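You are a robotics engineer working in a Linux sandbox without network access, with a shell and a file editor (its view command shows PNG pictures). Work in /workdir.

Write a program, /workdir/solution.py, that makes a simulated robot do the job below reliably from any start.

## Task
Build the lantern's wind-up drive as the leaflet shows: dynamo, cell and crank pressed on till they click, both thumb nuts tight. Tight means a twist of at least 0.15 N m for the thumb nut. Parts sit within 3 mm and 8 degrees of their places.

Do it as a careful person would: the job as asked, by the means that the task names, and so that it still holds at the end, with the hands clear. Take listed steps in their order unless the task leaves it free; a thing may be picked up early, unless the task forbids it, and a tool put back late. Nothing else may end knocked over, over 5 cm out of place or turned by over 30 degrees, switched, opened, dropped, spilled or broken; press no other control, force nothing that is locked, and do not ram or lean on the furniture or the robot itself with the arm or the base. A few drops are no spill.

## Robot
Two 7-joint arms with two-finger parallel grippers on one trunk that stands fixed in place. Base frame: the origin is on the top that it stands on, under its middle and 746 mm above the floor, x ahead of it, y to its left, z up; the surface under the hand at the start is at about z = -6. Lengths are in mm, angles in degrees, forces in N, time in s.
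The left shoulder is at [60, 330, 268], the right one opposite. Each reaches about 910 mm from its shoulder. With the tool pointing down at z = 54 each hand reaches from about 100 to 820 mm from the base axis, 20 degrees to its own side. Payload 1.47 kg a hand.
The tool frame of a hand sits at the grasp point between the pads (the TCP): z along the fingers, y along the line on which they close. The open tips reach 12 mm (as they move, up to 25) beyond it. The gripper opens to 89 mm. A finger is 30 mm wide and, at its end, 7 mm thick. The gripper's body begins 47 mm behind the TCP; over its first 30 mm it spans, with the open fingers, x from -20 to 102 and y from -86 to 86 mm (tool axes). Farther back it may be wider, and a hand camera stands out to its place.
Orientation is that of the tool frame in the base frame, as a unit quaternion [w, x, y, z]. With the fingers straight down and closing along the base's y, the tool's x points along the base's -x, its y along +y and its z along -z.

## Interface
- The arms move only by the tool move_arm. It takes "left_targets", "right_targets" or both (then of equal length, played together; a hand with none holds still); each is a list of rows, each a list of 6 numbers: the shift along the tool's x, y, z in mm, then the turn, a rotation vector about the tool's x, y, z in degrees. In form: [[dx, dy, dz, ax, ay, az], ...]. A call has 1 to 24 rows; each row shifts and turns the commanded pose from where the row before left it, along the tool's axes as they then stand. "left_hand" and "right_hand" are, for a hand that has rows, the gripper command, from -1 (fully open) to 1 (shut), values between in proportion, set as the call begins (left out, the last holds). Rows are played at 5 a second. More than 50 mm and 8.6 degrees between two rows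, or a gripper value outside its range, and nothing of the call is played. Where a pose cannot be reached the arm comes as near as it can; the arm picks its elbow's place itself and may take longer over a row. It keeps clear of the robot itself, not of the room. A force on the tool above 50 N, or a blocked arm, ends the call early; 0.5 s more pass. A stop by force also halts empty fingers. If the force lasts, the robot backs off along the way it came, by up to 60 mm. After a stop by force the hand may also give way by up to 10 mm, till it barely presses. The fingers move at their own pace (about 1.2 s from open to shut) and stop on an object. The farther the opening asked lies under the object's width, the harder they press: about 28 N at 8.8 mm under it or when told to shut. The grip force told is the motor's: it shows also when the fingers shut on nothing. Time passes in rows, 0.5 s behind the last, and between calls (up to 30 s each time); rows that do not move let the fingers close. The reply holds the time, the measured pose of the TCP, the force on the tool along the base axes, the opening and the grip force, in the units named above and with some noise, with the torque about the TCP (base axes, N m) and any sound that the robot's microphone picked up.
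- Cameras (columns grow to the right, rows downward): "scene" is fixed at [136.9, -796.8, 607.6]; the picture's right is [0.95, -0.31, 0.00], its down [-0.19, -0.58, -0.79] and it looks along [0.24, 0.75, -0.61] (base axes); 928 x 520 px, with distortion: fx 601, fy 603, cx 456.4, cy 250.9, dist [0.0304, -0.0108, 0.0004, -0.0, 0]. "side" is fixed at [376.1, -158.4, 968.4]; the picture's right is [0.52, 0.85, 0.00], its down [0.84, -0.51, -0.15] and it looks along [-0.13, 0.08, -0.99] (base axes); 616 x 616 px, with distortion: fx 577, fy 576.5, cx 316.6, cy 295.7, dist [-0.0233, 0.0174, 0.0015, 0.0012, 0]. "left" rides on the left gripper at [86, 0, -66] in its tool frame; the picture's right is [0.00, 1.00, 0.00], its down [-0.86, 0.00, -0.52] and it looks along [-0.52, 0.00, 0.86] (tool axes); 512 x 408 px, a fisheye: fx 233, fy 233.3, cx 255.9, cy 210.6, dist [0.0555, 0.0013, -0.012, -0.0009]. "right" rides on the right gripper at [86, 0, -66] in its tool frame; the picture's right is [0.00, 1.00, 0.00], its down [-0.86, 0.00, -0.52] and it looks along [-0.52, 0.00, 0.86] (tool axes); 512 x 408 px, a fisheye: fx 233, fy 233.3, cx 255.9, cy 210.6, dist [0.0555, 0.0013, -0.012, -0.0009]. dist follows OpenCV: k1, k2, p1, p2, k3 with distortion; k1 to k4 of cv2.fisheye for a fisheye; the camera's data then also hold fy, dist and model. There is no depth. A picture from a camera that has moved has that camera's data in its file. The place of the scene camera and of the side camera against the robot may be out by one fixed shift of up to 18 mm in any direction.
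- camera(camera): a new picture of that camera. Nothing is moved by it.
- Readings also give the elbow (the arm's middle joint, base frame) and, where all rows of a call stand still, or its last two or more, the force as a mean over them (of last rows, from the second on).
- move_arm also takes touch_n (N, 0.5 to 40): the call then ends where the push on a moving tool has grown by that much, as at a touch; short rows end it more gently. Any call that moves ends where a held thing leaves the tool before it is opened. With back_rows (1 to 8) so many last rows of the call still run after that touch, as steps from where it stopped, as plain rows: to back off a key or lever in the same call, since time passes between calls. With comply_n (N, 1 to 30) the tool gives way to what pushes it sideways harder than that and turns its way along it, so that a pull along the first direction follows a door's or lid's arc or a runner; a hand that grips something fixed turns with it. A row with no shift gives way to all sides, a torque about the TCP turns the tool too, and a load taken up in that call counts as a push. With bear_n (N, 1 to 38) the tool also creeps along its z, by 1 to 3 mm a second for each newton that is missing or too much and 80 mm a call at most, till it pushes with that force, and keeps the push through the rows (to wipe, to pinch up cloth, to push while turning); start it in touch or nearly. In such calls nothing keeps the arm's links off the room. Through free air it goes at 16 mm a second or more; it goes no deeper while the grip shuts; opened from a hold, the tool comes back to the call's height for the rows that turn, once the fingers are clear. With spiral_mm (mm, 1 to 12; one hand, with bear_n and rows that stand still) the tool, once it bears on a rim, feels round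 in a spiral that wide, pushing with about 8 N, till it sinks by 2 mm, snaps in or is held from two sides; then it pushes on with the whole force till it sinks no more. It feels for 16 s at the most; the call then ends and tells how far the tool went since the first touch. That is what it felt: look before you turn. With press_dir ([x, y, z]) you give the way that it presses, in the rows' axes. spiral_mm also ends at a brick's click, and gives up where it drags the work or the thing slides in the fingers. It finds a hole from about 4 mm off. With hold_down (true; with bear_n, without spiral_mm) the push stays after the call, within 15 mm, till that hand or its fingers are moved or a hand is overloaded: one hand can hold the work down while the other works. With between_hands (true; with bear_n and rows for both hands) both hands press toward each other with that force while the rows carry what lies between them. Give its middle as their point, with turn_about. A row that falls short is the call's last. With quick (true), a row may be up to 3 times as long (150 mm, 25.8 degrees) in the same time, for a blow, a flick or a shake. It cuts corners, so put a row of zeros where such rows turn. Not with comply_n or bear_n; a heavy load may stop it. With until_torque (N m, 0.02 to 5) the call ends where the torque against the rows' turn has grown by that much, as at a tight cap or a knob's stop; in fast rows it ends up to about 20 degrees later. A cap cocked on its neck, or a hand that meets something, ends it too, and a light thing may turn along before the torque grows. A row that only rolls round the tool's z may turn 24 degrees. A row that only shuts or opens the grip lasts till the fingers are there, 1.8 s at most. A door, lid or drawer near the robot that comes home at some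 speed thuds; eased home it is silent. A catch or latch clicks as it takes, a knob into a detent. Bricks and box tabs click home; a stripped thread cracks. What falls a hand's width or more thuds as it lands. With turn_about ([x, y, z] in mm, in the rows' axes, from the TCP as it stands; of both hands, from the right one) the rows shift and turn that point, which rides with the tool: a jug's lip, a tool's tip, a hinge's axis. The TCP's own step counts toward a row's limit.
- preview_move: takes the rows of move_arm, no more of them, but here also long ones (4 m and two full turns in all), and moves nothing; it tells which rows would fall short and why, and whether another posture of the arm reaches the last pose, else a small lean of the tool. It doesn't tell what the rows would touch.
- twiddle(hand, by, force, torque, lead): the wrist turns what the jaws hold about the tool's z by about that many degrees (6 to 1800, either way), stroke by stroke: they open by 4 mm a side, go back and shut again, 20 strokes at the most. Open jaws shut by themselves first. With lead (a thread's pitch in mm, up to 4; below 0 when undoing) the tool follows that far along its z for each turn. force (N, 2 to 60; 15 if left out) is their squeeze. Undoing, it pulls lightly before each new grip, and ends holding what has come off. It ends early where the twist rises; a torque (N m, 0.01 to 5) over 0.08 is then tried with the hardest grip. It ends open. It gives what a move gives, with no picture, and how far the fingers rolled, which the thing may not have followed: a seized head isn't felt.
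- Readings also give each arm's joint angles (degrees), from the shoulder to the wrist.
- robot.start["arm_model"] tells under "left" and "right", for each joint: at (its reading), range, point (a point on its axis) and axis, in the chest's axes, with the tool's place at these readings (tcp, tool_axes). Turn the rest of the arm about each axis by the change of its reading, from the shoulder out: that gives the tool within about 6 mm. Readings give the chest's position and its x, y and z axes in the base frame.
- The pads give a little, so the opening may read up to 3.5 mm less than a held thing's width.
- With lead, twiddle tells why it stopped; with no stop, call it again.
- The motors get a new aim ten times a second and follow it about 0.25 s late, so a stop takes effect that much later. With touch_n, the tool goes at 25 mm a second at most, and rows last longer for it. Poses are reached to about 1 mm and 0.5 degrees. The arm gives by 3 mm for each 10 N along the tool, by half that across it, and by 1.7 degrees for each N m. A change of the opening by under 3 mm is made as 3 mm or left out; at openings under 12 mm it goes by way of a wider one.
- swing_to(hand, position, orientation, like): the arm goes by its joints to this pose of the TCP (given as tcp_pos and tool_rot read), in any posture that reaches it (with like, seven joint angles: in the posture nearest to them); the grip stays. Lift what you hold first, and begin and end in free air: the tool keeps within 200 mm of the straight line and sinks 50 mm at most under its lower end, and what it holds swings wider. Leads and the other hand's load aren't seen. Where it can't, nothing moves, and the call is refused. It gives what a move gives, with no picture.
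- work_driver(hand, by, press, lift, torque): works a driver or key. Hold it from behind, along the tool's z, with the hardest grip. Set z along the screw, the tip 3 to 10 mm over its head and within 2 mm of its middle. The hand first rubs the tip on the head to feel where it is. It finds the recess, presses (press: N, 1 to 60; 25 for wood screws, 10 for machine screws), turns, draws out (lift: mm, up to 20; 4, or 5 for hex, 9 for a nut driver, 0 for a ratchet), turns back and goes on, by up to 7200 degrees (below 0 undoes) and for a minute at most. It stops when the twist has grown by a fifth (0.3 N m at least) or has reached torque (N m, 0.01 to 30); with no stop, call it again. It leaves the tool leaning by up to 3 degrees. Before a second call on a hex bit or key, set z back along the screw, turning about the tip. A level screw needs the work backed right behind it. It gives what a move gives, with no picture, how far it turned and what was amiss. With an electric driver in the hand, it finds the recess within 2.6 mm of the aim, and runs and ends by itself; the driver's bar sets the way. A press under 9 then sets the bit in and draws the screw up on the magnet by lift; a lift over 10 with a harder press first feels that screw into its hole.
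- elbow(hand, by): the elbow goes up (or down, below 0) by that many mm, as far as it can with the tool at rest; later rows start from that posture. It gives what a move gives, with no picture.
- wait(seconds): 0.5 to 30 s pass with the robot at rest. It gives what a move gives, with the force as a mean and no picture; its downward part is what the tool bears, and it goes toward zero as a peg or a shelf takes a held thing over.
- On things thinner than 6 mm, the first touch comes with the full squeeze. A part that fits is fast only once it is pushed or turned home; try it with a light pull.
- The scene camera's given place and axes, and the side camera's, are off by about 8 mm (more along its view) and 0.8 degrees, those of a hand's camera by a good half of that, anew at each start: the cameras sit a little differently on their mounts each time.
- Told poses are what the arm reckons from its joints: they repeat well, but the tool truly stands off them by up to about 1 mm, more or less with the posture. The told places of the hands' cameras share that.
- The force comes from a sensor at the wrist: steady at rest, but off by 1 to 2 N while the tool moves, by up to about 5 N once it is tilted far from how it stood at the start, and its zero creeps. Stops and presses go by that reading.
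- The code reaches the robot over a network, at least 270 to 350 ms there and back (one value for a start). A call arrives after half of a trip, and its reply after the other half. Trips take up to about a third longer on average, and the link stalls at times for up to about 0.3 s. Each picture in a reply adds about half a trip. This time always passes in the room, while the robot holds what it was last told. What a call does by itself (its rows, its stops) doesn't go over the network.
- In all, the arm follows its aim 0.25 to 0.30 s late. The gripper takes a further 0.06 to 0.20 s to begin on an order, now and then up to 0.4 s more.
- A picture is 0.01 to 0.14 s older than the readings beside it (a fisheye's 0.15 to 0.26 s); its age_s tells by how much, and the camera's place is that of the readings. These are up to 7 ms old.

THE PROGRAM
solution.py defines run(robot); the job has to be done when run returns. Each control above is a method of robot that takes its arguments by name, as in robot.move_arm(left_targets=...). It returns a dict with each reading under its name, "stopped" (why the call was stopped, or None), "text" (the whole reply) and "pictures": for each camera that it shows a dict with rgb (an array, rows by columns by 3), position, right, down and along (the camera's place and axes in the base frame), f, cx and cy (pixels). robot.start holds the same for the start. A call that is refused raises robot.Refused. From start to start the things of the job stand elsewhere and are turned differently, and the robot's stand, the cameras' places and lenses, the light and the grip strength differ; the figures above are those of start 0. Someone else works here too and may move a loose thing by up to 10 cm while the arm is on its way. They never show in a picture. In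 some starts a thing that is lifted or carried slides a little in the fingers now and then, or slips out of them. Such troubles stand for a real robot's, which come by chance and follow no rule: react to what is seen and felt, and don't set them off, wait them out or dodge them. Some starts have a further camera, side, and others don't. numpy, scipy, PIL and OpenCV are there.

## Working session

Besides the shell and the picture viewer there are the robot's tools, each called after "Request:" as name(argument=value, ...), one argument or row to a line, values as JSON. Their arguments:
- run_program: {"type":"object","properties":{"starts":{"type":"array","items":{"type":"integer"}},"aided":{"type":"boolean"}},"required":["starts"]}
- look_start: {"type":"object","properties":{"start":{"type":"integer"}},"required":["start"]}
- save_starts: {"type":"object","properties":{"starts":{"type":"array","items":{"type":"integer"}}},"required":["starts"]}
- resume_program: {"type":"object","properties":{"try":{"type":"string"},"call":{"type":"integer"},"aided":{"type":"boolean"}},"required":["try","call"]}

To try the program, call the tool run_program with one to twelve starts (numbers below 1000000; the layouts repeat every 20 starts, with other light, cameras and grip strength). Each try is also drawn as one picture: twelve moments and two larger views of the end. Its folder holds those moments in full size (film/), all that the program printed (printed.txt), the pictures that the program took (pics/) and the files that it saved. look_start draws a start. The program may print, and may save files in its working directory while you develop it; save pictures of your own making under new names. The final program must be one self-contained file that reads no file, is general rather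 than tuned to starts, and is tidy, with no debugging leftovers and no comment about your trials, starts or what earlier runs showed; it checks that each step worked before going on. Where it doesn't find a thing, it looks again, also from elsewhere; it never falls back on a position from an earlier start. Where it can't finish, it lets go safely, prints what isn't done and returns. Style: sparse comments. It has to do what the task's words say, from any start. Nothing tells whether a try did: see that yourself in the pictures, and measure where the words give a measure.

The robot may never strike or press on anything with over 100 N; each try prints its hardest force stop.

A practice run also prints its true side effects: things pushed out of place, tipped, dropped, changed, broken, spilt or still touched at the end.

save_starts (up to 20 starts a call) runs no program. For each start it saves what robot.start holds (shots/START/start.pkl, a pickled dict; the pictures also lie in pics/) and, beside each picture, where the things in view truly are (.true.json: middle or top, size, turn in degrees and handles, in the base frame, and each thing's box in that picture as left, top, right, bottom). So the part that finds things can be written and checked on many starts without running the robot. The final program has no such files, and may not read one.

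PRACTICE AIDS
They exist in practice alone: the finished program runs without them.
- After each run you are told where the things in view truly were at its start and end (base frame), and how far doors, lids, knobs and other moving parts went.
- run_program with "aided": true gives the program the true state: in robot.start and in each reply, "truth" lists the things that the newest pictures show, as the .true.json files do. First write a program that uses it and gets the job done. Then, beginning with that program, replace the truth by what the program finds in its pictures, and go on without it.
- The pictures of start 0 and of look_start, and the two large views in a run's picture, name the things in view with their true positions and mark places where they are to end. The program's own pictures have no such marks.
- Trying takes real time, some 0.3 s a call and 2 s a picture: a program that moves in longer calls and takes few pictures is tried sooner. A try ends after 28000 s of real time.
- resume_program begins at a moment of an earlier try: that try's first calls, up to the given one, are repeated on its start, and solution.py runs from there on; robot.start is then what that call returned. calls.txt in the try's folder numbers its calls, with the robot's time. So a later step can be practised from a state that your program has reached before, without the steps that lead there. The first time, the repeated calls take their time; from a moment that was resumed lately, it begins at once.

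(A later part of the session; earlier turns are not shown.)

```bash
cd /workdir && cat src/d_plan.py src/e_see.py
```

```text
# ---------------------------------------------------------------- free ways

CAMERA_AT = np.array([86.0, 0.0, -66.0])
TOOL_Z_IN_CAMERA = np.array([0.0, -0.52, 0.86])
HEADROOM = 42.0


def finger_boxes(opening):
    """Pads, their backs and the links, from their half width, thickness and span behind the tip."""
    half, tip, boxes = opening / 2, tip_reach(opening), []
    for x, y, z0, z1 in ((15, 7, 40, 0), (11, 14.3, 40, 7), (16, 20, 95, 33), (8, 28, 95, 46), (8, 60 - 0.4 * half, 95, 55)):
        boxes += [(-x, x, half, half + y, tip - z0, tip - z1), (-x, x, -half - y, -half, tip - z0, tip - z1)]
    return boxes


@functools.lru_cache(maxsize=None)
def hand_shape(*openings):
    body = [(-28, 31, -54, 54, -85, -44), (-38, 38, -54, 54, -150, -85), (-54, -30, -18, 18, -150, -77),
            (66, 106, -20, 20, -95, -47), (20, 80, -10, 10, -150, -70)]
    shape = Shape([(0, 0, 40, -190, -125), (0, 0, 52, -290, -170)], body + sum(map(finger_boxes, openings), []))
    shape.corners = shape.surface(45.0)
    return shape


def arm_balls(chain, q):
    """The column, the shoulder, the links and the wrist as spheres (x, y, z, r)."""
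    T, at, _ = chain.forward(q)
    runs = ((at[0] * [1, 1, 0], at[0] * [1, 1, 0.45], 3, 66), (at[0] * [1, 1, 0.75], at[0], 2, 84),
            (at[0], at[3], 5, 62), (at[3], at[4], 6, 52), (at[4], apply(T, WRIST), 2, 50))
    return T, np.vstack([np.c_[np.linspace(a, b, n), np.full(n, r)] for a, b, n, r in runs])


MAST = np.array([(0, 0, z, r) for z, r in ((10, 56), (45, 56), (75, 50))] + [(-30, 0, z, 35) for z in range(120, 700, 50)])
OTHER_ARM_BERTH = np.outer([0, 0, 5, 25, 42], [0, 0, 0, 1])


def ball_gap(a, b):
    return (norm(a[:, None, :3] - b[None, :, :3]) - a[:, None, 3] - b[None, :, 3]).min()


class Space:
    """What a hand has to keep clear of."""

    def __init__(self, board, frame, points):
        self.board, self.points = board, points
        self.ground = (GROUND, inv(board)), (FRAME_BASE, inv(frame))
        self.to_leaflet = inv(board @ LEAFLET_PLACE)

    def tree(self):
        return cKDTree(self.points)

    def height(self, P):
        return np.min([shape.distance(apply(T, P)) for shape, T in self.ground], 0)

    def falls(self, P):
        """How far each point is straight above the ground."""
        sky = P.mean(0) + 1e4 * Z
        return 1e4 * (np.min([shape.hits(apply(to, sky), (P - sky) @ to[:3, :3].T) for shape, to in self.ground], 0) - 1)

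    def settled(self, kind, T):
        """The pose in which a part comes to rest when it is lowered onto the ground."""
        P, centre = apply(T, kind.points), apply(T, kind.middle)
        levers = np.c_[np.ones(len(P)), np.radians(np.cross(P - centre, Z)[:, :2])]
        lift, *tilt = linprog([1, 0, 0], -levers, self.falls(P), bounds=[(None, None), (-20, 20), (-20, 20)]).x
        return shift(0, 0, lift) @ about(centre, spin([*tilt, 0])) @ T

    def room(self, P, most):
        """Distance from the ground, or from a thing that is nearer than most."""
        return np.minimum(self.height(P), self.tree.query(P, distance_upper_bound=most)[0])

    def leaflet_gap(self, P):
        P = apply(self.to_leaflet, P)
        P[..., 1] = np.minimum(P[..., 1], 0)
        return LEAFLET.distance(P) - 4 - 12 * ramp(P[..., 2], 40, 300)

    def gap(self, shape, outline, T):
        """Least distance of a shape from the things, and from the ground."""
        P = apply(inv(T), self.points)
        P = P[((P > outline.min(0) - 20) & (P < outline.max(0) + 20)).all(1)]
        outline = apply(T, outline)
        things = shape.distance(P).min() if len(P) else 20.0
        return min(things, 20.0, self.leaflet_gap(outline).min()), self.height(outline).min()

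    def hand_gap(self, T, *openings):
        shape = hand_shape(*(int(round(w)) for w in openings))
        return self.gap(shape, shape.corners, T)


class Mover:
    def __init__(self, robot):
        readings = dict(robot.start)
        self.robot, self.sounds = robot, []
        self.arms = {name: Arm(robot, name, readings, self.sounds) for name in HANDS}

    def other(self, arm):
        return self.arms[HANDS[arm.name == "left"]]

    def body_gap(self, arm, q, space):
        T, balls = arm_balls(arm.chain, q)
        corners = apply(T, hand_shape(60).corners)
        hand = np.c_[corners, np.zeros(len(corners))]
        moving = np.vstack([hand, balls[-5:]])
        fixed = np.vstack([balls[:5], balls[:5] * [1, -1, 1, 1] + OTHER_ARM_BERTH, MAST])
        links = balls[7:]
        room = np.minimum(space.leaflet_gap(links[:, :3]), space.height(links[:, :3]) - 30) - links[:, 3] - 15
        return min(ball_gap(moving, fixed), ball_gap(hand, balls[5:13]), room.min())

    def strain(self, arm, q, space):
        """How awkward a posture is; inf if it cannot be had."""
        margin = arm.chain.margin(q)
        gap = self.body_gap(arm, q, space) if margin.min() > 2 and q[5] > 5 else -1
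        if gap < 0:
            return np.inf
        tight = np.maximum(1 - margin / [15, 15, 15, 10, 10, 15, 25], 0) ** 2
        straight = max(1 - q[5] / 25, 0) + max(1 - (q[3] - 25) / 25, 0)
        return 3 * tight.sum() + 4 * max(1 - gap / 35, 0) ** 2 + 3 * straight + abs(q[4]) / 150

    def posture(self, arm, poses, space):
        """The joints at the first pose, and the worst strain on the way through the others: (strain, joints)."""
        first = arm.chain.posture(poses[0]) if norm(apply(poses[0], WRIST) - arm.shoulder) < 725 else None
        q, worst = first, 0.0
        for T in poses:
            q = None if q is None else arm.chain.solve(T, q)
            worst = np.inf if q is None else max(worst, self.strain(arm, q, space))
            if np.isinf(worst):
                return worst, None
        return worst, first

    def path_gaps(self, arm, T, space):
        """Least distance of the hand and its load from the things, and from the ground."""
        gaps = space.hand_gap(T, arm.opening)
        if arm.load:
            kind = arm.load.thing.kind
            gaps = np.minimum(gaps, space.gap(kind.shape, kind.points, T @ arm.load.held))
        return np.array(gaps)

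    def perches(self, arm, T, q, space):
        """Clear places straight above T: (height, pose, joints)."""
        found = []
        for up in range(0, 280, 20):
            above = shift(0, 0, up) @ T
            q, (things, ground) = arm.chain.solve(above, q), self.path_gaps(arm, above, space)
            if q is None or found and (things < 1 or self.body_gap(arm, q, space) < -15):
                break
            if things > 9 and ground > HEADROOM:
                found.append((up, above, q))
        return found

    def crossing(self, arm, qa, qb, space):
        """Tool poses between two postures, or None if the way is not free."""
        poses = []
        for q in np.linspace(qa, qb, int(np.abs((qb - qa) / [2, 2, 2, 2, 4, 4, 6]).max()) + 2)[1:]:
            poses.append(arm.chain.forward(q)[0])
            if self.body_gap(arm, q, space) < -15 or (self.path_gaps(arm, poses[-1], space) < [9, HEADROOM - 4]).any():
                return None
        return poses

    def routes(self, arm, goal, q, space):
        """Tool poses up, across and down to the goal: the lowest ways first, then ways by a drawn-in posture."""
        starts, ends = self.perches(arm, arm.pose, arm.joints, space), self.perches(arm, goal, q, space)
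        pairs = sorted(itertools.product(starts, ends), key=lambda p: p[0][0] + p[1][0] + 0.3 * abs(p[0][1] - p[1][1])[2, 3])
        found = [-np.inf]
        for (a, A, qa), (b, _, qb) in pairs:
            across = a + b > found[-1] + 60 and len(found) < 3 and self.crossing(arm, qa, qb, space)
            if across:
                found.append(a + b)
                yield [A, *across, goal]
        middle = (arm.joints + q) / 2
        for roll, swing, (back, fold) in itertools.product((middle[6], q[6], arm.joints[6]), (np.clip(middle[0], -50, 50), 0),
                                                           ((-25, 145), (-45, 160))):
            hub = np.array([swing, back, 0, fold, 0, 180 - back - fold, roll])
            there, onward = (next(([T, *way] for _, T, joints in perches[::2]
                                   if (way := self.crossing(arm, joints, hub, space))), None) for perches in (starts, ends))
            if there and onward:
                yield [*there, *onward[-2::-1], goal]

    def travel(self, arm, goal, space, q=None, then=()):
        """Go to the goal if the robot agrees that it, and the poses to follow, can be reached."""
        q = self.posture(arm, [goal], space)[1] if q is None else q
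        if not arm.load:
            arm.raise_elbow()
        for poses in itertools.islice(self.routes(arm, goal, q, space), 3) if q is not None else ():
            if arm.can_follow(poses + [*then, shift(0, 0, 30) @ goal]):
                return arm.reach(poses)
        raise NoWay(f"no free way for the {arm.name} arm")

    def park(self, arm, space):
        side = np.sign(arm.shoulder[1])
        if side * arm.pose[1, 3] < 540 or arm.pose[2, 3] < 250:
            self.travel(arm, shift(290, side * 560, 270) @ turn(Z, side * 135) @ DOWN, space)

    def go(self, arm, goal, space, q=None, then=()):
        self.park(self.other(arm), space)
        self.travel(arm, goal, space, q, then)

    def back_off(self, arm, space):
        """Lift the hand into free air, round whatever part of the robot is over it."""
        arm.aim = arm.pose
        lift = shift(0, 0, max(space.board[2, 3] + 190 - arm.aim[2, 3], 0))
        for far, way in [(0, 0), *itertools.product((25, 60, 120), (0, 45, -45, 90, -90, 180))]:
            aside = shift(far * (turn(Z, way)[:3, 0] + 0.2 * Z)) @ arm.aim
            if (not far or self.path_gaps(arm, aside, space).min() > 3) and arm.can_follow([aside, lift @ aside]):
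                arm.follow([aside, lift @ aside], 12.0)
                break
        arm.raise_elbow()

    def view_poses(self, arm, point, size, seen, solids, wanted):
        """Upright tool poses whose camera sees the point, the most telling first."""
        tilt, way, far, yaw = np.array(list(itertools.product(
            np.radians([12, 28, 42]), np.radians(np.arange(0, 360, 30)), (135, 175, 240), np.arange(0, 360, 30)))).T
        far = far * max(size / 40, 1)
        back = np.stack([np.sin(tilt) * np.cos(way), np.sin(tilt) * np.sin(way), np.cos(tilt)], 1)
        yaw = yaw + heading(-arm.pose[:3, 0])
        ahead = np.stack([np.cos(np.radians(yaw)), np.sin(np.radians(yaw)), 0 * yaw], 1)
        tcp = point + back * far[:, None] + ahead * CAMERA_AT[0] + Z * CAMERA_AT[2]
        half = np.degrees(size / far)
        pitch = np.degrees(np.arctan2(-(back * ahead).sum(1), back[:, 2]))
        aside = np.degrees(np.arcsin(np.abs(np.cross(back, ahead)[:, 2])))
        top = np.where(aside + half < arm.opening / 5, 60, 40)
        cost = far / 60 + aside / 40 + norm(tcp - arm.pose[:3, 3]) / 400 + np.abs(wrap(yaw - yaw[0])) / 150
        cost += 3 * np.maximum(1 - (norm(tcp[:, :2] - arm.shoulder[:2]) - 200) / 60, 0)
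        cost += 100 * ((pitch + half > top) | (pitch - half < -14 + aside ** 2 / 120))
        cost += np.abs(tilt - 0.5) * 2 if size < 60 else 4 * tilt
        for eye in seen:
            cost += 4 * np.maximum(1 - np.degrees(np.arccos(np.minimum(back @ unit(eye - point), 1))) / 45, 0)
        if wanted is not None:
            cost += 6 * (0.7 - back @ wanted)
        for shape, T in solids:
            cost += 5 * (np.abs(shape.hits(apply(inv(T), point), back @ T[:3, :3], 3.0) - 130) < 125)
        return [(cost[i], shift(tcp[i]) @ turn(Z, yaw[i]) @ DOWN) for i in np.argsort(cost)[:600] if cost[i] < 50]

    def go_see(self, arm, point, size, space, seen=(), solids=(), wanted=None):
        found, roll = [], arm.joints[6]
        for cost, T in self.view_poses(arm, point, size, seen, solids, wanted):
            if len(found) > 7 and cost > min(f[0] for f in found):
                break
            if (self.path_gaps(arm, T, space) > [14, HEADROOM - 4]).all():
                strain, q = self.posture(arm, [T], space)
                if q is not None:
                    found.append((cost + strain + abs(q[6] - roll) / 200, T, q))
        for _, T, q in sorted(found, key=lambda f: f[0])[:8]:
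            with contextlib.suppress(NoWay):
                return self.go(arm, T, space, q)
        raise NoWay(f"the {arm.name} camera cannot get there")


# ---------------------------------------------------------------- seeing

def edge_maps(img, slack, rough=0.0):
    """How near each pixel lies to a clear edge, for eight directions of the edge's normal."""
    uv = np.stack(np.meshgrid(np.arange(img.shape[1]), np.arange(img.shape[0])), -1).astype(np.float32)
    img = cv2.GaussianBlur(img, (0, 0), 0.6 + rough)
    dx, dy = (cv2.Sobel(img, -1, *d) / 8 * (1 + rough / 2) for d in ((1, 0), (0, 1)))
    ways = [np.array([np.cos(a), np.sin(a)], np.float32) for a in np.arange(8) * np.pi / 8]
    slopes, maps = [norm(dx * a + dy * b) for a, b in ways], []
    for k, (way, slope) in enumerate(zip(ways, slopes)):
        faint = 1.5 + 0.025 * img.mean(-1) + 1.5 * slopes[k - 4]
        crest = np.maximum(slope - 0.5 * np.maximum(*(sample(slope, uv + s * (3 + rough) * way) for s in (-1, 1))), 0)
        crest *= (slope >= sample(slope, uv + way)) & (slope >= sample(slope, uv - way))
        clear = crest ** 2 / (crest ** 2 + faint ** 2)
        wide = [cv2.warpAffine(clear, np.c_[np.eye(2), np.round(s * slack * way)], clear.shape[::-1]) * np.exp(-s * s)
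                for s in np.linspace(-1.5, 1.5, 2 * int(1.5 * slack) + 3)]
        maps.append(cv2.GaussianBlur(np.max(wide, 0), (0, 0), 0.7))
    return maps


def edge_layers(normals):
    return np.round(np.arctan2(normals[..., 1], normals[..., 0]) * 8 / np.pi).astype(int) % 8


class Camera:
    """A hand camera: its lens, how it truly sits on its mount, and the board's colour as it sees it."""

    def __init__(self, pic):
        self.lens, self.fix = Lens(pic), np.eye(4)
        self.board_tint = np.array([-0.05, -0.05])


class View:
    def __init__(self, pic, camera, tool, opening):
        self.camera, self.lens, self.told, self.tool = camera, camera.lens, told_pose(pic), tool
        self.img = cv2.GaussianBlur(pic["rgb"].astype(np.float32), (0, 0), 0.6)
        self.solids = [(seen_hand(round(opening)), tool)]

    @property
    def pose(self):
        return self.told @ self.camera.fix

    @property
    def eye(self):
        return self.pose[:3, 3]

    def project(self, P):
        return self.lens.project(apply(inv(self.pose), P))

    def scale(self, point):
        return self.lens.f[0] / norm(point - self.eye)

    def sees(self, P, solids=(), margin=1.0):
        uv, eye = self.project(P), self.eye
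        size = np.array(self.lens.size[::-1])
        ok = (np.abs(uv - size / 2) < size / 2 - 5).all(-1) & (norm(uv - self.lens.c) < 0.48 * size[0])
        for shape, T in self.solids + list(solids):
            ok[ok] = shape.hits(apply(inv(T), eye), (P[ok] - eye) @ T[:3, :3], margin) > 1
        return ok

    def outline(self, shape, T, step, solids=()):
        """Visible edge points of a shape, with their pixels and normals."""
        P, along = shape.edges(apply(inv(T), self.eye), step)
        ok = self.sees(apply(T, P), solids)
        P, along = P[ok], along[ok]
        uv = self.project(apply(T, P))
        return P, uv, unit(self.project(apply(T, P + 0.1 * along)) - uv)[:, ::-1] * [1, -1]

    def snap(self, uv, normals, reach, rough=0.0):
        """Offset along each normal to the likeliest edge within reach, and how clear that edge is."""
        pad = np.ceil(reach + 1.5 + 2 * rough)
        s = np.arange(-pad, pad + 0.1, 0.5)
        line = uv[:, None] + s[:, None] * normals[:, None]
        side = normals[:, None, ::-1] * [1, -1]
        taps = [sample(self.img, line + k * side) for k in np.linspace(-1, 1, 5) * (1 + 1.3 * rough)]
        profile, sideways = np.mean(taps, 0), (taps[-1] - taps[0]) / (2 + 2.6 * rough)
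        if rough:
            profile = ndimage.gaussian_filter1d(profile, 2 * rough, axis=1)
        slope, s = norm(profile[:, 2:] - profile[:, :-2]) * (1 + rough / 2), s[2:-2]
        a, b, c = slope[:, :-2], slope[:, 1:-1], slope[:, 2:]
        faint = 2.0 + 0.03 * profile[:, 2:-2].mean(-1) + 1.5 * norm(sideways[:, 2:-2])
        clear = b * b / (b * b + faint * faint) * ((b >= a) & (b > c) & (np.abs(s) <= reach + 0.25))
        pick = np.arange(len(uv)), (clear * np.exp(-(s / reach) ** 2)).argmax(1)
        return s[pick[1]] + 0.25 * (a - c)[pick] / np.minimum((a - 2 * b + c)[pick], -1e-3), clear[pick]

    def colours(self, uv):
        """Red/green and blue/green log ratios against the board's, and brightness."""
        rgb = sample(self.img, uv) + 2
        tint = np.log(rgb[..., ::2] / rgb[..., 1:2]) - self.camera.board_tint
        return tint[..., 0], tint[..., 1], rgb.mean(-1)

    def ambient(self):
        return cv2.medianBlur(self.img.mean(-1).astype(np.uint8), 151).astype(np.float32) + 1

    def edges(self):
        return np.pad(edge_maps(self.img, 1.6), ((0, 0), (1, 1), (1, 1)))

    def on_edge(self, uv, normals):
        u, v = np.moveaxis(np.clip(np.round(uv).astype(int), -1, self.lens.size[::-1]) + 1, -1, 0)
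        return self.edges[edge_layers(normals), v, u]

    def votes(self, shape, T, poses, solids=()):
        """For each pose near T, how many of the shape's edge points then lie on edges."""
        P, _, normals = self.outline(shape, T, 1.5, solids)
        some = slice(None, None, len(P) // 250 + 1)
        uv = self.project(P[some] @ poses[:, :3, :3].transpose(0, 2, 1) + poses[:, None, :3, 3])
        return self.on_edge(uv, normals[some]).sum(1)

    def paint(self, name, uv):
        """How much each pixel looks like the paint, from -1 to 1."""
        red, blue, light = self.colours(uv)
        shade = light / (sample(self.ambient, uv) + 1)
        gold = ramp(-blue, 0.18, 0.3) * ramp(red, 0, 0.08) * ramp(red, 0.5, 0.4)
        green = ramp(-red, 0.05, 0.16) * ramp(-blue, 0.02, 0.1)
        grey = ramp(red, 0.015, 0.04) * ramp(red, 0.14, 0.09) * ramp(blue, -0.08, -0.03) * ramp(blue, 0.12, 0.08)
        return 2 * {
            "yellow": np.maximum(gold, 0.5 * ramp(light, 215, 235)),
            "brass": np.maximum(gold, 0.5 * ramp(light, 215, 235)),
            "green": green,
            "blue": ramp(blue - red, 0.07, 0.17) * ramp(blue, 0.03, 0.1),
            "white": grey * ramp(shade, 0.4, 1.0),
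            "black": (0.35 + 0.65 * grey) * ramp(shade, 0.95, 0.6) * (1 - gold),
            "steel": (0.5 + 0.15 * grey) * (1 - np.maximum(gold, green)),
        }[name] - 1


@functools.lru_cache(maxsize=None)
def seen_hand(opening):
    return Shape(boxes=[(-24, 33, -56, 56, -90, -44)] + finger_boxes(opening))


def fit_edges(views, shape, poses, spread, reaches, solids=(), rough=0.0, step=1.5):
    """Find the small vector x, about `spread` in size, for which the shape at poses(x) lies on the views' edges."""
    x, prior = np.zeros(len(spread)), np.diag(1 / np.square(spread))
    to_camera = [inv(view.pose) for view in views]
    for reach in reaches:
        found, weights = [], []
        for view, T in zip(views, poses(x)):
            P, uv, normals = view.outline(shape, T, step, solids)
            offset, clear = view.snap(uv, normals, reach, rough * view.scale(T[:3, 3]))
            found.append((P, uv + np.clip(offset, -reach, reach)[:, None] * normals, normals))
            weights.append(clear)

        def misses(x):
            return np.concatenate([((view.lens.project(apply(C @ T, P)) - uv) * normals).sum(1)
                                   for view, C, T, (P, uv, normals) in zip(views, to_camera, poses(x), found)])

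        miss, dx = misses(x), 0 * x
        J = np.stack([(misses(x + 0.01 * e) - miss) / 0.01 for e in np.eye(len(x))], 1)
        for soft in (0.8, 0.5, 0.35, 0.3, 0.3):
            JW = J.T * np.concatenate(weights) / (1 + ((miss + J @ dx) / (soft * reach)) ** 2) ** 1.5
            dx = -np.linalg.solve(JW @ J + prior * reach, JW @ miss + prior @ x * reach)
        x = x + dx
    return x


def edge_score(view, shape, T, solids=(), rough=0.0):
    """How many edge points show in the view, and their share that lies on an edge."""
    _, uv, normals = view.outline(shape, T, 1.5, solids)
    scale = view.scale(T[:3, 3])
    offset, clear = view.snap(uv, normals, 2.0 + rough, rough * scale)
    return len(uv), (clear * np.exp(-(offset / (0.5 + scale * (0.4 + 0.4 * rough))) ** 2)).sum() / max(len(uv), 1)


def slid(T, x):
    return shift(x[0], x[1], x[2]) @ T @ turn(Z, x[3])


def mean_score(views, shape, T, solids=(), rough=0.0):
    counts, scores = np.transpose([edge_score(view, shape, T, solids, rough) for view in views])
    return counts @ scores / max(counts.sum(), 1)


def likely_slides(views, shape, T, solids, reach, step=1.25, yaws=(0,), count=3):
    """The best few distinct poses of the shape slid and turned on its level."""
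    axis = np.arange(-reach, reach + 0.1, step)
    moves = np.array(list(itertools.product(yaws, axis, axis)))
    poses = np.repeat([about(T[:3, 3], turn(Z, yaw)) @ T for yaw in yaws], len(axis) ** 2, 0)
    poses[:, :2, 3] += moves[:, 1:]
    votes = sum(view.votes(shape, T, poses, solids) for view in views)
    for _ in range(count):
        best = votes.argmax()
        votes[norm(moves - moves[best]) < 2 * step] = 0
        yield poses[best]


def find_level(views, shape, T, solids=(), riders=(), reach=10.0, yaw=5.0):
    """Follow a shape that may have slid a little, with the riders (in its axes) on it: (score, pose)."""
    def hiding(pose):
        return [*solids, *((rider, pose @ place) for rider, place in riders)]

    fits = []
    for guess in (T, *likely_slides(views, shape, T, hiding(T), reach, reach / 8, np.linspace(-yaw, yaw, 15))):
        pose = slid(guess, fit_edges(views, shape, lambda x: [slid(guess, x)] * len(views), [5, 5, 0.01, 3],
                                     (4, 2.5, 1.5, 1.5), hiding(guess), step=2.0))
        fits.append((mean_score(views, shape, pose, hiding(pose)), pose))
    return max(fits, key=lambda fit: fit[0] - 0.018 * min(norm(fit[1][:3, 3] - T[:3, 3]), 5) / len(views))


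def spot_frame(view):
    """Rough poses of what looks like the frame's red base."""
    cell = 3.0
    xs, ys = np.arange(100, 700, cell), np.arange(-500, 500, cell)
    P = np.stack(np.meshgrid(xs, ys, [8.0]), -1).reshape(-1, 3)
    red, blue, _ = view.colours(view.project(P))
    mask = ((red > 0.5) & (blue > -0.45 * red) & view.sees(P)).reshape(len(ys), len(xs)).astype(np.uint8)
    for bridge in (3, 25):
        whole = cv2.morphologyEx(mask, cv2.MORPH_CLOSE, np.ones((bridge, bridge)))
        whole = cv2.morphologyEx(whole, cv2.MORPH_OPEN, np.ones((13, 13)))
        for contour in cv2.findContours(whole, cv2.RETR_EXTERNAL, cv2.CHAIN_APPROX_SIMPLE)[0]:
            (i, j), (a, b), yaw = cv2.minAreaRect(contour)
            if 185 < max(a, b) * cell < 240 and 85 < min(a, b) * cell < 120 and cv2.contourArea(contour) > 0.7 * a * b:
                yield shift(xs[0] + i * cell, ys[0] + j * cell, 2) @ turn(Z, (yaw + 90 * (b > a)) % 180 - 180)


def calibrate(views, frame):
    """Settle the mount of the views' camera and the frame's pose together."""
    camera = views[0].camera

    def mount(x):
        return shift(x[4:7]) @ spin(x[7:10])

    def poses(x):
        return [view.pose @ inv(view.pose @ mount(x)) @ slid(frame, x) for view in views]

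    for reaches in ((16, 14, 12, 10, 8, 8, 6, 6, 4, 4), (3, 2, 2, 1.5, 1.5)):
        x = fit_edges(views, FRAME, poses, [10, 10, 10, 3] + [5] * 3 + [0.5] * 3, reaches, step=3.0)
        camera.fix, frame = camera.fix @ mount(x), slid(frame, x)
    return frame


def balance(view, frame):
    """Take the camera's colour cast from the board round the frame."""
    P = apply(frame, list(itertools.product(range(-240, 241, 10), range(-110, 111, 10), [0])))
    red, blue, _ = view.colours(view.project(P[view.sees(P, [(FRAME, frame)])]))
    view.camera.board_tint = view.camera.board_tint + [np.median(red), np.median(blue)]
```

```bash
cd /workdir && cat src/g_scene.py
```

```text
# ---------------------------------------------------------------- what stands where

PARTS = (YELLOW, BLUE, WHITE, CELL, NUT, NUT, DYNAMO, CRANK, PLATE, AXLE, AXLE, AXLE)
LOOKALIKES = ({"yellow", "brass"}, {"white", "steel", "black"})
STATIONS = ((80, 60), (250, 40), (250, -140), (80, -190))
FAR_STATIONS = ((380, -50), (330, 170), (220, -260), (0, -270), (0, -80))
FRAME_POINTS, HOLDER_POINTS = FRAME.surface(3.0), HOLDERS.surface(4.0)


class Thing:
    def __init__(self, kind, pose):
        self.kind, self.pose, self.seat = kind, pose, None

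    @property
    def centre(self):
        return apply(self.pose, self.kind.middle)

    @property
    def solid(self):
        return self.kind.shape, self.pose

    @property
    def tilt(self):
        return angle(self.pose[:3, 2], Z)


class Scene(Mover):
    def __init__(self, robot):
        super().__init__(robot)
        self.cameras = {name: Camera(robot.start["pictures"][name]) for name in HANDS}
        self.frame = self.board = None
        self.things, self.duds, self.levels, self.last_seen, self.strictness = [], [], {}, {}, 1.0
        feet = [arm.shoulder for arm in self.arms.values()]
        self.body = Shape([(x, y, 66, -20, 400) for x, y, _ in feet] + [(0, 0, 52, -20, 90), (0, 0, 62, -20, 8)],
                          [(x - 90, x + 82, y - 82, y + 82, -20, 14) for x, y, _ in feet])
        self.body_points = Shape(boxes=self.body.boxes).surface(6.0)

    def fixtures(self):
        return [(HOLDERS, self.board), (LEAFLET, self.board @ LEAFLET_PLACE), (self.body, np.eye(4))]

    def prints(self):
        """Where pale print could pass for steel."""
        return [(FRAME_LABEL, self.frame), (LEAFLET_MARGIN, self.board @ LEAFLET_PLACE)]

    def solids(self, but=None):
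        return [(FRAME, self.frame), *self.fixtures(), *(thing.solid for thing in self.things if thing is not but)]

    def space(self, but=None):
        points = [apply(thing.pose, thing.kind.points) for thing in self.things if thing is not but]
        fixed = [apply(self.frame, FRAME_POINTS), apply(self.board, HOLDER_POINTS), self.body_points]
        return Space(self.board, self.frame, np.vstack(points + fixed))

    def set_frame(self, frame):
        for thing in self.things:
            if thing.seat:
                thing.pose = frame @ inv(self.frame) @ thing.pose
        self.frame = frame

    def use(self, arm):
        """Take heights as this arm reckons them."""
        lift = shift(0, 0, self.levels[arm.name] - self.board[2, 3])
        self.frame, self.board = lift @ self.frame, lift @ self.board
        for thing in self.things:
            thing.pose = lift @ thing.pose

    def arms_for(self, point):
        def bother(arm):
            far = norm(point[:2] - arm.shoulder[:2])
            return far + 5 * max(230 - far, 0) + 0.2 * norm(arm.pose[:3, 3] - point)
        return sorted(self.arms.values(), key=bother)

    def snap(self, arm):
        pic = self.robot.camera(camera=arm.name)["pictures"][arm.name]
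        self.robot.keep(self, arm, pic)  #dbg
        return View(pic, self.cameras[arm.name], arm.pose, arm.opening)

    def look(self, arm, point, size, views=(), wanted=None, at=None):
        self.go_see(arm, point, size, self.space(), [view.eye for view in views], self.solids(at), wanted)
        return self.snap(arm)

    def frame_in(self, view):
        for guess in spot_frame(view):
            frame = slid(guess, fit_edges([view], FRAME, lambda x: [slid(guess, x)], [10, 10, 10, 5], (8, 6, 4, 3, 2, 1.5),
                                          step=2.5))
            if edge_score(view, FRAME, frame)[1] > 0.27 * self.strictness:
                return frame
        return None

    def overviews(self):
        for arm in self.arms.values():
            yield View(self.robot.start["pictures"][arm.name], self.cameras[arm.name], arm.pose, arm.opening)
        afar = shift(2000, 0, 100)
        open_air = Space(afar, afar, np.zeros((0, 3)))
        for x, y in itertools.product((330, 470), (0, -200, 200)):
            arm = self.arms["left" if y > 0 else "right"]
            with contextlib.suppress(NoWay):
                self.go(arm, shift(x, y, 310) @ DOWN, open_air)
            yield self.snap(arm)

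    def find_frame(self):
        for view in self.overviews():
            self.frame = self.board = self.frame_in(view)
            if self.frame is not None:
                return
        raise Unseen("the frame is not to be seen")

    def side_of(self, arm):
        return 1 if arm.name == "right" else -1

    def calibrate(self, arm):
        """Circle the frame to learn how the camera sits on the hand."""
        side, views = self.side_of(arm), []
        for far, yaw, lean, ahead in ((320, 10, 0, 22), (190, 10, -20, 25), (170, 10, 20, 15), (190, 90, 0, 20),
                                      (190, 150, 0, 25)):
            T = turn(Z, heading(self.frame[:, 1]) - side * yaw) @ turn(Y, lean) @ DOWN
            eye = apply(self.frame, [0, 0, 30]) - (T @ turn(Y, -ahead))[:3, 2] * far
            with contextlib.suppress(NoWay):
                self.go(arm, placed(T, eye) @ shift(-CAMERA_AT), self.space())
                views.append(self.snap(arm))
        guess = next((frame for frame in map(self.frame_in, views) if frame is not None), None)
        if guess is None or len(views) < 3:
            raise Unseen(f"the {arm.name} camera cannot be checked against the frame")
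        self.frame = calibrate(views, guess)
        self.levels[arm.name] = self.frame[2, 3]
        balance(views[0], self.frame)
        self.robot.note('calib', arm.name, self.frame[:3, 3], heading(self.frame[:, 0]), views[0].camera.fix[:3, 3], [edge_score(v, FRAME, self.frame)[1] for v in views])  #dbg

    def feel_level(self, arm):
        """Touch the frame's floor: it fixes the camera's height better than pictures do."""
        spot = apply(self.frame, [10, -31, FLOOR + tip_reach(0)])
        T = shift(spot) @ turn(Z, heading(self.frame[:, 1]) + self.side_of(arm) * 90) @ DOWN
        arm.grip(0)
        self.go(arm, shift(0, 0, 8) @ T, self.space())
        touched = arm.follow([shift(0, 0, -4) @ T], 0.6, touch_n=3)
        arm.rest()
        error = arm.pose[2, 3] - spot[2]
        self.robot.note('level', arm.name, touched is not None, error)  #dbg
        arm.rise(40)
        if touched and abs(error) < 3.5:
            camera = self.cameras[arm.name]
            camera.fix = shift(-error * TOOL_Z_IN_CAMERA) @ camera.fix
            self.levels[arm.name] += error

    def set_board(self, board):
        self.board = placed(board, [*board[:2, 3], self.frame[2, 3]])
        self.things = [Thing(kind, self.board @ shift(place)) for kind, place in STOCK]

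    def survey(self):
        self.find_frame()
        self.set_board(self.frame)
        views = []
        for arm in self.arms.values():
            self.calibrate(arm)
            self.set_board(self.frame if norm(self.frame[:2, 3] - self.board[:2, 3]) < 18 else self.board)
            for x, y in STATIONS:
                with contextlib.suppress(NoWay):
                    views.append(self.look(arm, apply(self.board, [self.side_of(arm) * x, y, 0]), 90))
            self.feel_level(arm)
            self.use(arm)
        score, board = find_level(views, STOCKED_HOLDERS, self.board, [(FRAME, self.frame)], reach=14, yaw=3)
        self.robot.note('board', score, (inv(self.board) @ board)[:3, 3], heading((inv(self.board) @ board)[:, 0]))  #dbg
        self.set_board(board if score > 0.2 else self.board)
        self.identify(views)

    def missing(self):
        kinds = list(PARTS)
        for thing in self.things:
            if thing.kind in kinds:
                kinds.remove(thing.kind)
        return kinds

    def convincing(self, kind):
        return self.strictness * {DYNAMO: 0.2, CRANK: 0.25, CELL: 0.35, AXLE: 0.3, PLATE: 0.3}.get(kind, 0.42)

    def candidates(self, views, kind):
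        """Poses in which the views may show a part of the kind: (score, pose)."""
        space, solids = self.space(), self.solids() + self.prints() * (kind.colour == "steel")
        last = self.last_seen.get(kind, self.frame[:3, 3]) * [1, 1, 0]
        if kind is AXLE:
            clues, match = list(lying_axles(views, space, solids)), match_outline
            near = telling_views(views, last, ())
            clues[3:3] = standing_axles(near, last, space) if len(near) > 1 else ()
        elif kind is PLATE:
            clues, match = plate_edges(views, space, solids), match_edge
        else:
            alike = next((paints for paints in LOOKALIKES if kind.colour in paints), {kind.colour})
            decoys = self.fixtures() + [thing.solid for thing in self.things if alike & set(thing.kind.paints)]
            clues = itertools.islice(painted_places(views, kind, space, solids, decoys), 6)
            match = functools.partial(match_part, reach=15.0)
        for place, clue in clues:
            near = telling_views(views, place, self.fixtures() if kind is AXLE else solids)
            if len(near) > 1 and sum(dud.kind is kind and norm(dud.centre - place) < 20 for dud in self.duds) < 2:
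                score, T = match(near, kind, clue, solids, space)
                if all(norm(thing.centre - apply(T, kind.middle)) > 10 for thing in self.things if thing.kind is kind):
                    yield score - 0.15 * ramp(norm(place - last), 80, 220) * (kind is AXLE), T

    def identify(self, views):
        for kind in self.missing():
            best = (0.6 * self.convincing(kind), None)
            for match in self.candidates(views, kind):
                best = max(best, match, key=lambda m: m[0])
                if best[0] > self.convincing(kind) * (1.6 if kind is AXLE else 1):
                    break
            self.robot.note('identify', kind.name, best[0], best[1] is not None and (apply(best[1], kind.middle), angle(best[1][:3, 2], Z)))  #dbg
            if best[1] is not None:
                self.things.append(Thing(kind, self.rested(kind, best[1])))

    def lose(self, thing):
        self.things = [other for other in self.things if other is not thing]
        self.last_seen.setdefault(thing.kind, thing.centre)

    def forget(self, thing):
        self.lose(thing)
        self.duds.append(thing)

    def loose(self, kind):
        return [thing for thing in self.things if thing.kind is kind and not thing.seat]

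    def search(self, kind):
        """Look about, from where it was last seen outwards, until a missing part of the kind shows."""
        places = apply(self.board, [(side * x, y, 0) for x, y in STATIONS + FAR_STATIONS for side in (-1, 1)])
        near = np.array([*self.last_seen.get(kind, self.frame[:3, 3])[:2], self.board[2, 3]])
        known, views = len(self.loose(kind)), []
        for place in [near, near, near, *sorted(places, key=lambda place: norm(place - near))]:
            arm = self.arms_for(place)[0]
            self.use(arm)
            with contextlib.suppress(NoWay):
                self.open_to(arm, FULL_OPEN)
                views.append(self.look(arm, place, 80, views[-2:]))
                if len(views) % 3 == 0:
                    self.identify(views[-9:])
            if len(self.loose(kind)) > known:
                return
        self.duds.clear()
        raise Lost(f"no {kind.name} is to be seen")

    def open_to(self, arm, opening):
        if abs(arm.opening - opening) < 1.5:
            return
        space, sweep = self.space(), np.linspace(arm.opening, opening, 7)
        arm.rise(next((up for up in range(0, 120, 10) if min(space.hand_gap(shift(0, 0, up) @ arm.pose, *sweep)) > 5), 120))
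        arm.grip(opening)

    def rested(self, kind, T):
        """The pose with what is left of a tilt taken out, if no step of the ground could cause it."""
        centre = apply(T, kind.middle)
        if kind in (NUT, AXLE, PLATE) and T[2, 2] < 0:
            T = T @ about(kind.middle, turn(X, 180))
        axis = T[:3, 2]
        flat = about(centre, align(axis, axis * [1, 1, 0])) @ T
        if is_rod(kind, T):
            P = apply(T, np.outer(range(4, 63, 2), Z))
            falls = self.space().falls(P) - kind.width / 2
            return shift(0, 0, -falls.mean()) @ flat if np.ptp(P[:, 2] - falls) < 0.1 and falls.max() < 3.5 else T
        if angle(axis, Z) < (1.5 if kind in (AXLE, PLATE) else 150 / kind.radius):
            T = about(centre, align(axis, Z)) @ T
            low = self.space().height(apply(T, kind.points)).min()
            return shift(0, 0, -0.6 * low * (abs(low) < 2.5)) @ T
        return flat if kind.round and abs(angle(axis, Z) - 90) < min(280 / kind.height, 10) else T

    def inspect(self, arm, thing):
        """Fix a loose part's pose from close by; forget the part if it is not there."""
        kind, views = thing.kind, []
        level = unit(thing.pose[:3, 2] * [1, 1, 0])
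        self.use(arm)
        self.open_to(arm, max(arm.opening, 30))
        for wanted in (level, None, -level) if kind is CELL and 45 < thing.tilt < 135 else (None,) * 3:
            views.append(self.look(arm, thing.centre, min(kind.radius, 45), views, wanted, thing))
        solids = self.solids(thing)
        if kind.colour == "steel":
            score, T = match_outline(views, kind, thing.pose, solids, self.space(thing))
        else:
            score, T = match_part(views, kind, thing.centre, solids, self.space(thing))
        self.robot.note('inspect', kind.name, score, apply(T, kind.middle), angle(T[:3, 2], Z), apply(T, kind.middle) - thing.centre, self.space().height(apply(T, kind.points)).min())  #dbg
        if score < self.convincing(kind) * (0.6 if kind is AXLE and not is_rod(kind, T) else 1):
            self.forget(thing)
            raise Trouble(f"the {kind.name} is not where it was")
        thing.pose = self.rested(kind, capped(views, T) if kind is CELL else T)
        for twin in self.loose(kind):
            if twin is not thing and norm(twin.centre - thing.centre) < 10:
                self.lose(twin)

    def track_frame(self, views, guesses=()):
        seated = [thing for thing in self.things if thing.seat]
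        shape = COVERED_FRAME if any(thing.kind is PLATE for thing in seated) else FRAME
        riders = [(thing.kind.shape, inv(self.frame) @ thing.pose) for thing in seated if thing.kind is not PLATE]
        others = [thing.solid for thing in self.things if not thing.seat]
        score, frame = max((find_level(views, shape, placed(T, [*T[:2, 3], self.frame[2, 3]]), others, riders)
                            for T in (self.frame, *guesses)), key=lambda fit: fit[0])
        self.robot.note('frame', score, (inv(self.frame) @ frame)[:2, 3], heading((inv(self.frame) @ frame)[:, 0]))  #dbg
        if score < 0.28 * self.strictness:
            raise Unseen("the frame is not where it was")
        self.set_frame(frame)

    def refind_frame(self, arm):
        views = []
        self.use(arm)
        self.open_to(arm, FULL_OPEN)
        for _ in range(4):
            views.append(self.look(arm, self.frame[:3, 3], 80, views))
            with contextlib.suppress(Unseen):
                return self.track_frame(views[-1:], spot_frame(views[-1]))
        raise Unseen("the frame is not to be seen")
```

```bash
cd /workdir && cat src/h_grasp.py
```

```text
# ---------------------------------------------------------------- grasps

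LEANS = (-66, -57, -45, -33, -20, -10, 0, 10, 20, 33, 45, 57, 66)
CLEARANCES = (0.85, 0.1)


class Grasp:
    """A tool pose in the axes of a part that lies at a pose, with the place between the pads that it closes on."""

    def __init__(self, cost, pose, tool, point, width):
        self.cost, self.pose, self.tool, self.point, self.width = cost, pose, tool, np.array(point, float), width
        self.lean = angle(tool[:3, 2], -Z)


class Stance:
    """How an arm stands over a tool pose: posture, finger opening and the height it comes down from."""

    def __init__(self, cost, tool, joints, opening, rise):
        self.cost, self.tool, self.joints, self.opening, self.rise = cost, tool, joints, opening, rise
        self.hover = shift(0, 0, rise) @ tool


class Plan:
    """A pick, and stances at the part's seat (direct) or at a free spot to set it down."""

    def __init__(self, arm, grasp, pick, places, direct, extra=0.0):
        def bother(place):
            return place.cost + np.abs(place.joints - pick.joints).max() / 250

        self.arm, self.grasp, self.pick, self.places, self.direct = arm, grasp, pick, sorted(places, key=bother), direct
        self.cost = grasp.cost + pick.cost + bother(self.places[0]) + extra


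def cheapest_first(options):
    return sorted(filter(None, options), key=lambda option: option.cost)


def top_grasps(thing):
    """Grasps across an upright part; a leaning hand takes it with the low corner of its pads."""
    kind = thing.kind
    level = heading(thing.pose[2, :3]) if kind.round and thing.tilt > 1 else 0
    for yaw, lean, higher, along in itertools.product(range(0, 360, 15 if kind.round else 180), range(-30, 31, 10),
                                                      (0, 1.2, 2.6), (0, -25, 25, -50, 50) if kind is PLATE else (0,)):
        aside = np.clip(0.5 * lean, -8, 8)
        height = kind.tips + higher + (15 - abs(aside)) * np.sin(np.radians(abs(lean)))
        tool = shift(along, 0, height) @ turn(Z, level + yaw) @ DOWN @ turn(Y, lean) @ shift(aside, 0, -tip_reach(kind.width))
        cost = 12 * abs((thing.pose @ tool)[2, 1]) + higher + abs(lean) / 10 + bool(lean) + abs(along) / 8
        yield Grasp(cost, thing.pose, tool, [along, 0, min(height + 4, kind.height)], kind.width)


def rod_grasps(thing):
    """Grasps whose finger tips reach just under the middle of a lying axle: across it, or from end to end."""
    holds = [(0.08 * abs(along - 33), along, 0, 0, 0) for along in (33, 43, 53, 63, 70, 75)]
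    holds += [(2 + (lean / 45) ** 2, along, 0, lean, 15) for along in (6, 30, 48, 54, 60) for lean in (10, 20, 28, 36, 45, 55)]
    holds += [(9 + abs(lean) / 20, AXLE.middle[2], 90, lean, 15 * np.sign(lean)) for lean in (-35, -15, 15, 35)]
    holds += [(4 + (aside / 11) ** 4, AXLE.middle[2], 90, 0, aside) for aside in (-16, -14, -11, -6, 0, 6, 11, 14, 16)]
    for end, (cost, along, yaw, lean, aside), depth, roll in itertools.product((1, -1), holds, (0.8, 1.7, 3.5, 6), (0, 180)):
        z = end * thing.pose[:3, 2]
        pose = shift(thing.centre) @ turn(Z, heading(-z)) @ turn(Y, -angle(z, Z)) @ shift(-AXLE.middle)
        width = AXLE.height if yaw else AXLE.width
        tool = shift(-depth, 0, along) @ turn(Y, -90 - lean) @ turn(Z, yaw) @ shift(-aside, 0, -tip_reach(width))
        yield Grasp(cost + 4 / depth - 2, pose, tool @ turn(Z, roll), along * Z, width)


def slanted_grasps(thing, space):
    """Grasps with the pads upright and the hand leaning about them, each as deep as the ground allows."""
    kind, pose = thing.kind, thing.pose
    if kind is CRANK:
        holds = [(X, [16.5, 0, kind.waist], 53), (Z, [0, 0, 7.7], 15.5), (Y, [0, 0, 9], 20), (Y, [36, 0, 14], 14)]
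    elif kind is PLATE:
        holds = [hold for x in (0, -40, 40) for hold in ((Y, [x, 0, 2.5], 30), (Z, [x, 9 * np.sign(pose[2, 1]), 2.5], 5))]
    else:
        yaws = heading(pose[2, :3]) + np.array([0, 45, 90, 135] if abs(pose[2, 2]) > 0.9 else [0, -12, 12])
        holds = [(turn(Z, yaw)[:3, 1], [0, 0, kind.waist], kind.width) for yaw in yaws] + [(Z, kind.middle, kind.height)]
    for (axis, point, width), sign in itertools.product(holds, (1, -1)):
        y = sign * pose[:3, :3] @ axis
        if abs(y[2]) > 0.55:
            continue
        R = np.eye(4)
        x = unit(np.cross(Z, y))
        R[:3, :3] = np.stack([x, y, np.cross(x, y)], 1)
        pads = Shape(boxes=finger_boxes(width)[:2] + finger_boxes(width + 8)[:2]).surface(8.0)
        for lean, aside in itertools.product(LEANS, range(-10, 11, 2)):
            tool = placed(R @ turn(Y, lean), apply(pose, point)) @ shift(-aside, 0, -tip_reach(width))
            depths = np.arange(1.5, 12.1, 0.5)
            free = space.room(apply(tool, pads + depths[:, None, None] * Z), 2.5).min(1)
            depths = depths[np.minimum.accumulate(free) > 1.2]
            if len(depths):
                cost = 10 * abs(y[2]) + 12 / min(depths[-1], 15 - abs(aside)) + (lean / 60) ** 4 - 1
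                yield Grasp(cost, pose, inv(pose) @ tool @ shift(0, 0, depths[-1]), point, width)


def stand_ups(kind, grasp):
    """Attitudes in which the grasp can let go of the part over the origin: (cost, pose)."""
    tool = grasp.pose @ grasp.tool
    y = unit(tool[:3, 1] * [1, 1, 0])
    level = placed(align(tool[:3, 1], y) @ grasp.pose, 0)
    tilt = heading([level[2, 2], np.cross(Z, level[:3, 2]) @ y])
    length = level[:3, 2 if kind.round else 0]
    flat = align(length, length * [1, 1, 0]) @ level
    if kind is PLATE and grasp.width == kind.height:
        ways = [(10.0, flat @ turn(X, lean)) for lean in (-35, 35)]
    elif kind is AXLE or abs(grasp.tool[2, 1]) > 0.5:
        ways = [(20.0, flat)]
    else:
        topple = np.degrees(np.arctan2(kind.width, kind.height))
        lefts = [(0, 0.0), (0.3 * topple, 50 / topple), (0.6 * topple, 130 / topple), (0.9 * topple, 12.0)]
        ways = [(cost, turn(y, sign * left - tilt) @ level) for left, cost in lefts + [(90, 20.0)] * (abs(tilt) > 60)
                for sign in (1, -1) if left <= abs(tilt) + 10 and (sign * tilt >= 0 or abs(tilt) > 150)]
        ways += [(26.0, level)] * (abs(tilt) > 100)
    corners = hand_shape(int(grasp.width), int(grasp.width) + 10).corners
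    for cost, T in ways:
        T = shift(*-apply(T, kind.middle)[:2], -apply(T, kind.points)[:, 2].min()) @ T
        lean = angle((T @ grasp.tool)[:3, 2], -Z)
        fall = max(1.6 - apply(T @ grasp.tool, corners)[:, 2].min(), 0)
        if lean < 72 and fall < 9:
            yield cost + 0.5 * fall + (lean / 60) ** 4, shift(0, 0, fall) @ T


class Planner(Scene):
    def __init__(self, robot):
        super().__init__(robot)
        self.tried, self.clearance = [], CLEARANCES[0]

    def stance(self, arm, T, width, space, slacks, rise):
        for slack in slacks:
            gaps = [space.hand_gap(T, width, width + slack)]
            if min(gaps[0]) > self.clearance:
                gaps += [space.hand_gap(shift(0, 0, up) @ T, width, width + slack) for up in np.linspace(0, rise, 4)[1:]]
            if np.min(gaps) > self.clearance:
                strain, joints = self.posture(arm, [shift(0, 0, rise) @ T, T], space)
                cost = strain + 0.4 * (slacks[0] - slack) + 0.4 * max(6 - min(gaps)[0], 0)
                return None if joints is None else Stance(cost, T, joints, width + slack, rise)
        return None

    def pick_stance(self, arm, thing, grasp, space):
        T = grasp.pose @ grasp.tool
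        low = apply(T, hand_shape(int(grasp.width)).corners)[:, 2].min()
        rise = apply(thing.pose, thing.kind.points)[:, 2].max() - low + 12
        stance = self.stance(arm, T, grasp.width, space, (14, 9, 5, 3) if thing.kind is AXLE else (14, 9, 5), rise)
        for old in self.tried if stance else ():
            far, turned = norm(T[:3, 3] - old[:3, 3]), norm(rotvec(inv(old) @ T))
            stance.cost += 3 * (far < 15 and turned < 35) + 5 * (far < 4 and turned < 7)
        return stance

    def seat_stances(self, arm, seat, grasp, space):
        home, kind = self.frame @ seat.pose, seat.kind
        rise = next(up for up in np.arange(seat.depth + 9, 400, 2)
                    if all(space.gap(kind.shape, kind.points, shift(0, 0, z) @ home)[0] > 0.9 for z in (up - 8, up)))
        stances = cheapest_first(self.stance(arm, home @ turn(Z, yaw) @ grasp.tool, grasp.width, space, (9, 6), rise)
                                 for yaw in range(0, 360, 15 if kind.round else 360))
        for stance in stances:
            outwards = (self.frame[:3, 0] * seat.pose[0, 3]) @ stance.tool[:3, 0]
            stance.cost += (abs(seat.pose[0, 3]) - outwards) / 200
        return stances

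    def direct_plans(self, arm, thing, seat):
        kind, space, plans, places = thing.kind, self.space(thing), [], {}
        flat_axle = kind is AXLE and abs(thing.tilt - 90) < 0.02
        grasps = top_grasps(thing) if thing.tilt < 33 else rod_grasps(thing) if flat_axle else ()
        for grasp in cheapest_first(grasps):
            if len(plans) > 5 and grasp.cost + 0.5 > min(plan.cost - plan.places[0].cost for plan in plans):
                break
            pick = grasp.lean < (1 if kind is NUT else 65) and self.pick_stance(arm, thing, grasp, space)
            alike = tuple(grasp.tool[2].round(2)) if kind.round else grasp
            if pick and alike not in places:
                places[alike] = self.seat_stances(arm, seat, grasp, space)
            if pick and places[alike]:
                plans.append(Plan(arm, grasp, pick, places[alike], True))
        return plans

    def free_spots(self, thing, space):
        spots = apply(self.board, list(itertools.product(range(-215, 216, 43), range(-160, 81, 40), [0])))
        room = np.array([norm(space.points[:, :2] - spot[:2]).min() for spot in spots]) - min(thing.kind.radius, 35)
        cost = np.maximum(45 - room, 0) / 10 + norm(spots - thing.centre) / 400 + np.maximum(290 - spots[:, 0], 0) / 50
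        cost += 5 * (norm(spots - thing.centre) < 50) * (thing.kind is AXLE)
        return [(cost[i], spots[i]) for i in np.argsort(cost)[:8] if room[i] > 8]

    def regrasp_plans(self, arm, thing):
        """Ways to stand the part up on a free spot of the board."""
        kind, space, plans, picks, tried = thing.kind, self.space(thing), [], {}, 0
        spots = self.free_spots(thing, space)
        slanted = () if thing.tilt < 5 else rod_grasps(thing) if kind is AXLE else slanted_grasps(thing, space)
        grasps = [*(top_grasps(thing) if thing.tilt < 33 else ()), *slanted]
        ways = [(grasp.cost + cost, grasp, T) for grasp in grasps for cost, T in stand_ups(kind, grasp)]
        for cost, grasp, T in sorted(ways, key=lambda way: way[0]):
            bar = sorted([plan.cost for plan in plans] + [np.inf] * 3)[2]
            if cost + 1.5 > bar or tried > 16:
                break
            if grasp not in picks:
                picks[grasp] = self.pick_stance(arm, thing, grasp, space)
            if not picks[grasp] or cost + picks[grasp].cost + 1.5 > bar:
                continue
            tried, places = tried + 1, []
            for far, spot in spots:
                if len(places) > 2 and far + 1 > min(place.cost for place in places):
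                    break
                poses = [shift(spot) @ turn(Z, yaw) @ T for yaw in range(0, 360, 30)]
                for place in cheapest_first(
                        self.stance(arm, pose @ grasp.tool, grasp.width, space, (10,), kind.height + 15)
                        for pose in poses if space.gap(kind.shape, kind.points, pose)[0] > 8):
                    place.cost += far
                    places.append(place)
            if places:
                plans.append(Plan(arm, grasp, picks[grasp], places, False, cost - grasp.cost + 4))
        return plans

    def plans(self, thing, seat, arms):
        """Ways to bring the part to the seat, or else to a free spot, the best first; the first arm is preferred."""
        plans, clearances = [], list(CLEARANCES)
        while clearances and not plans:
            self.clearance = clearances.pop(0)
            for direct, (rank, arm) in itertools.product((True, False) if seat else (False,), enumerate(arms)):
                if not plans or plans[0].cost > (2 if direct else 7) + 2 * rank:
                    self.use(arm)
                    for plan in self.direct_plans(arm, thing, seat) if direct else self.regrasp_plans(arm, thing):
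                        plan.cost += 1.5 * rank
                        plans = cheapest_first(plans + [plan])
        return plans
```

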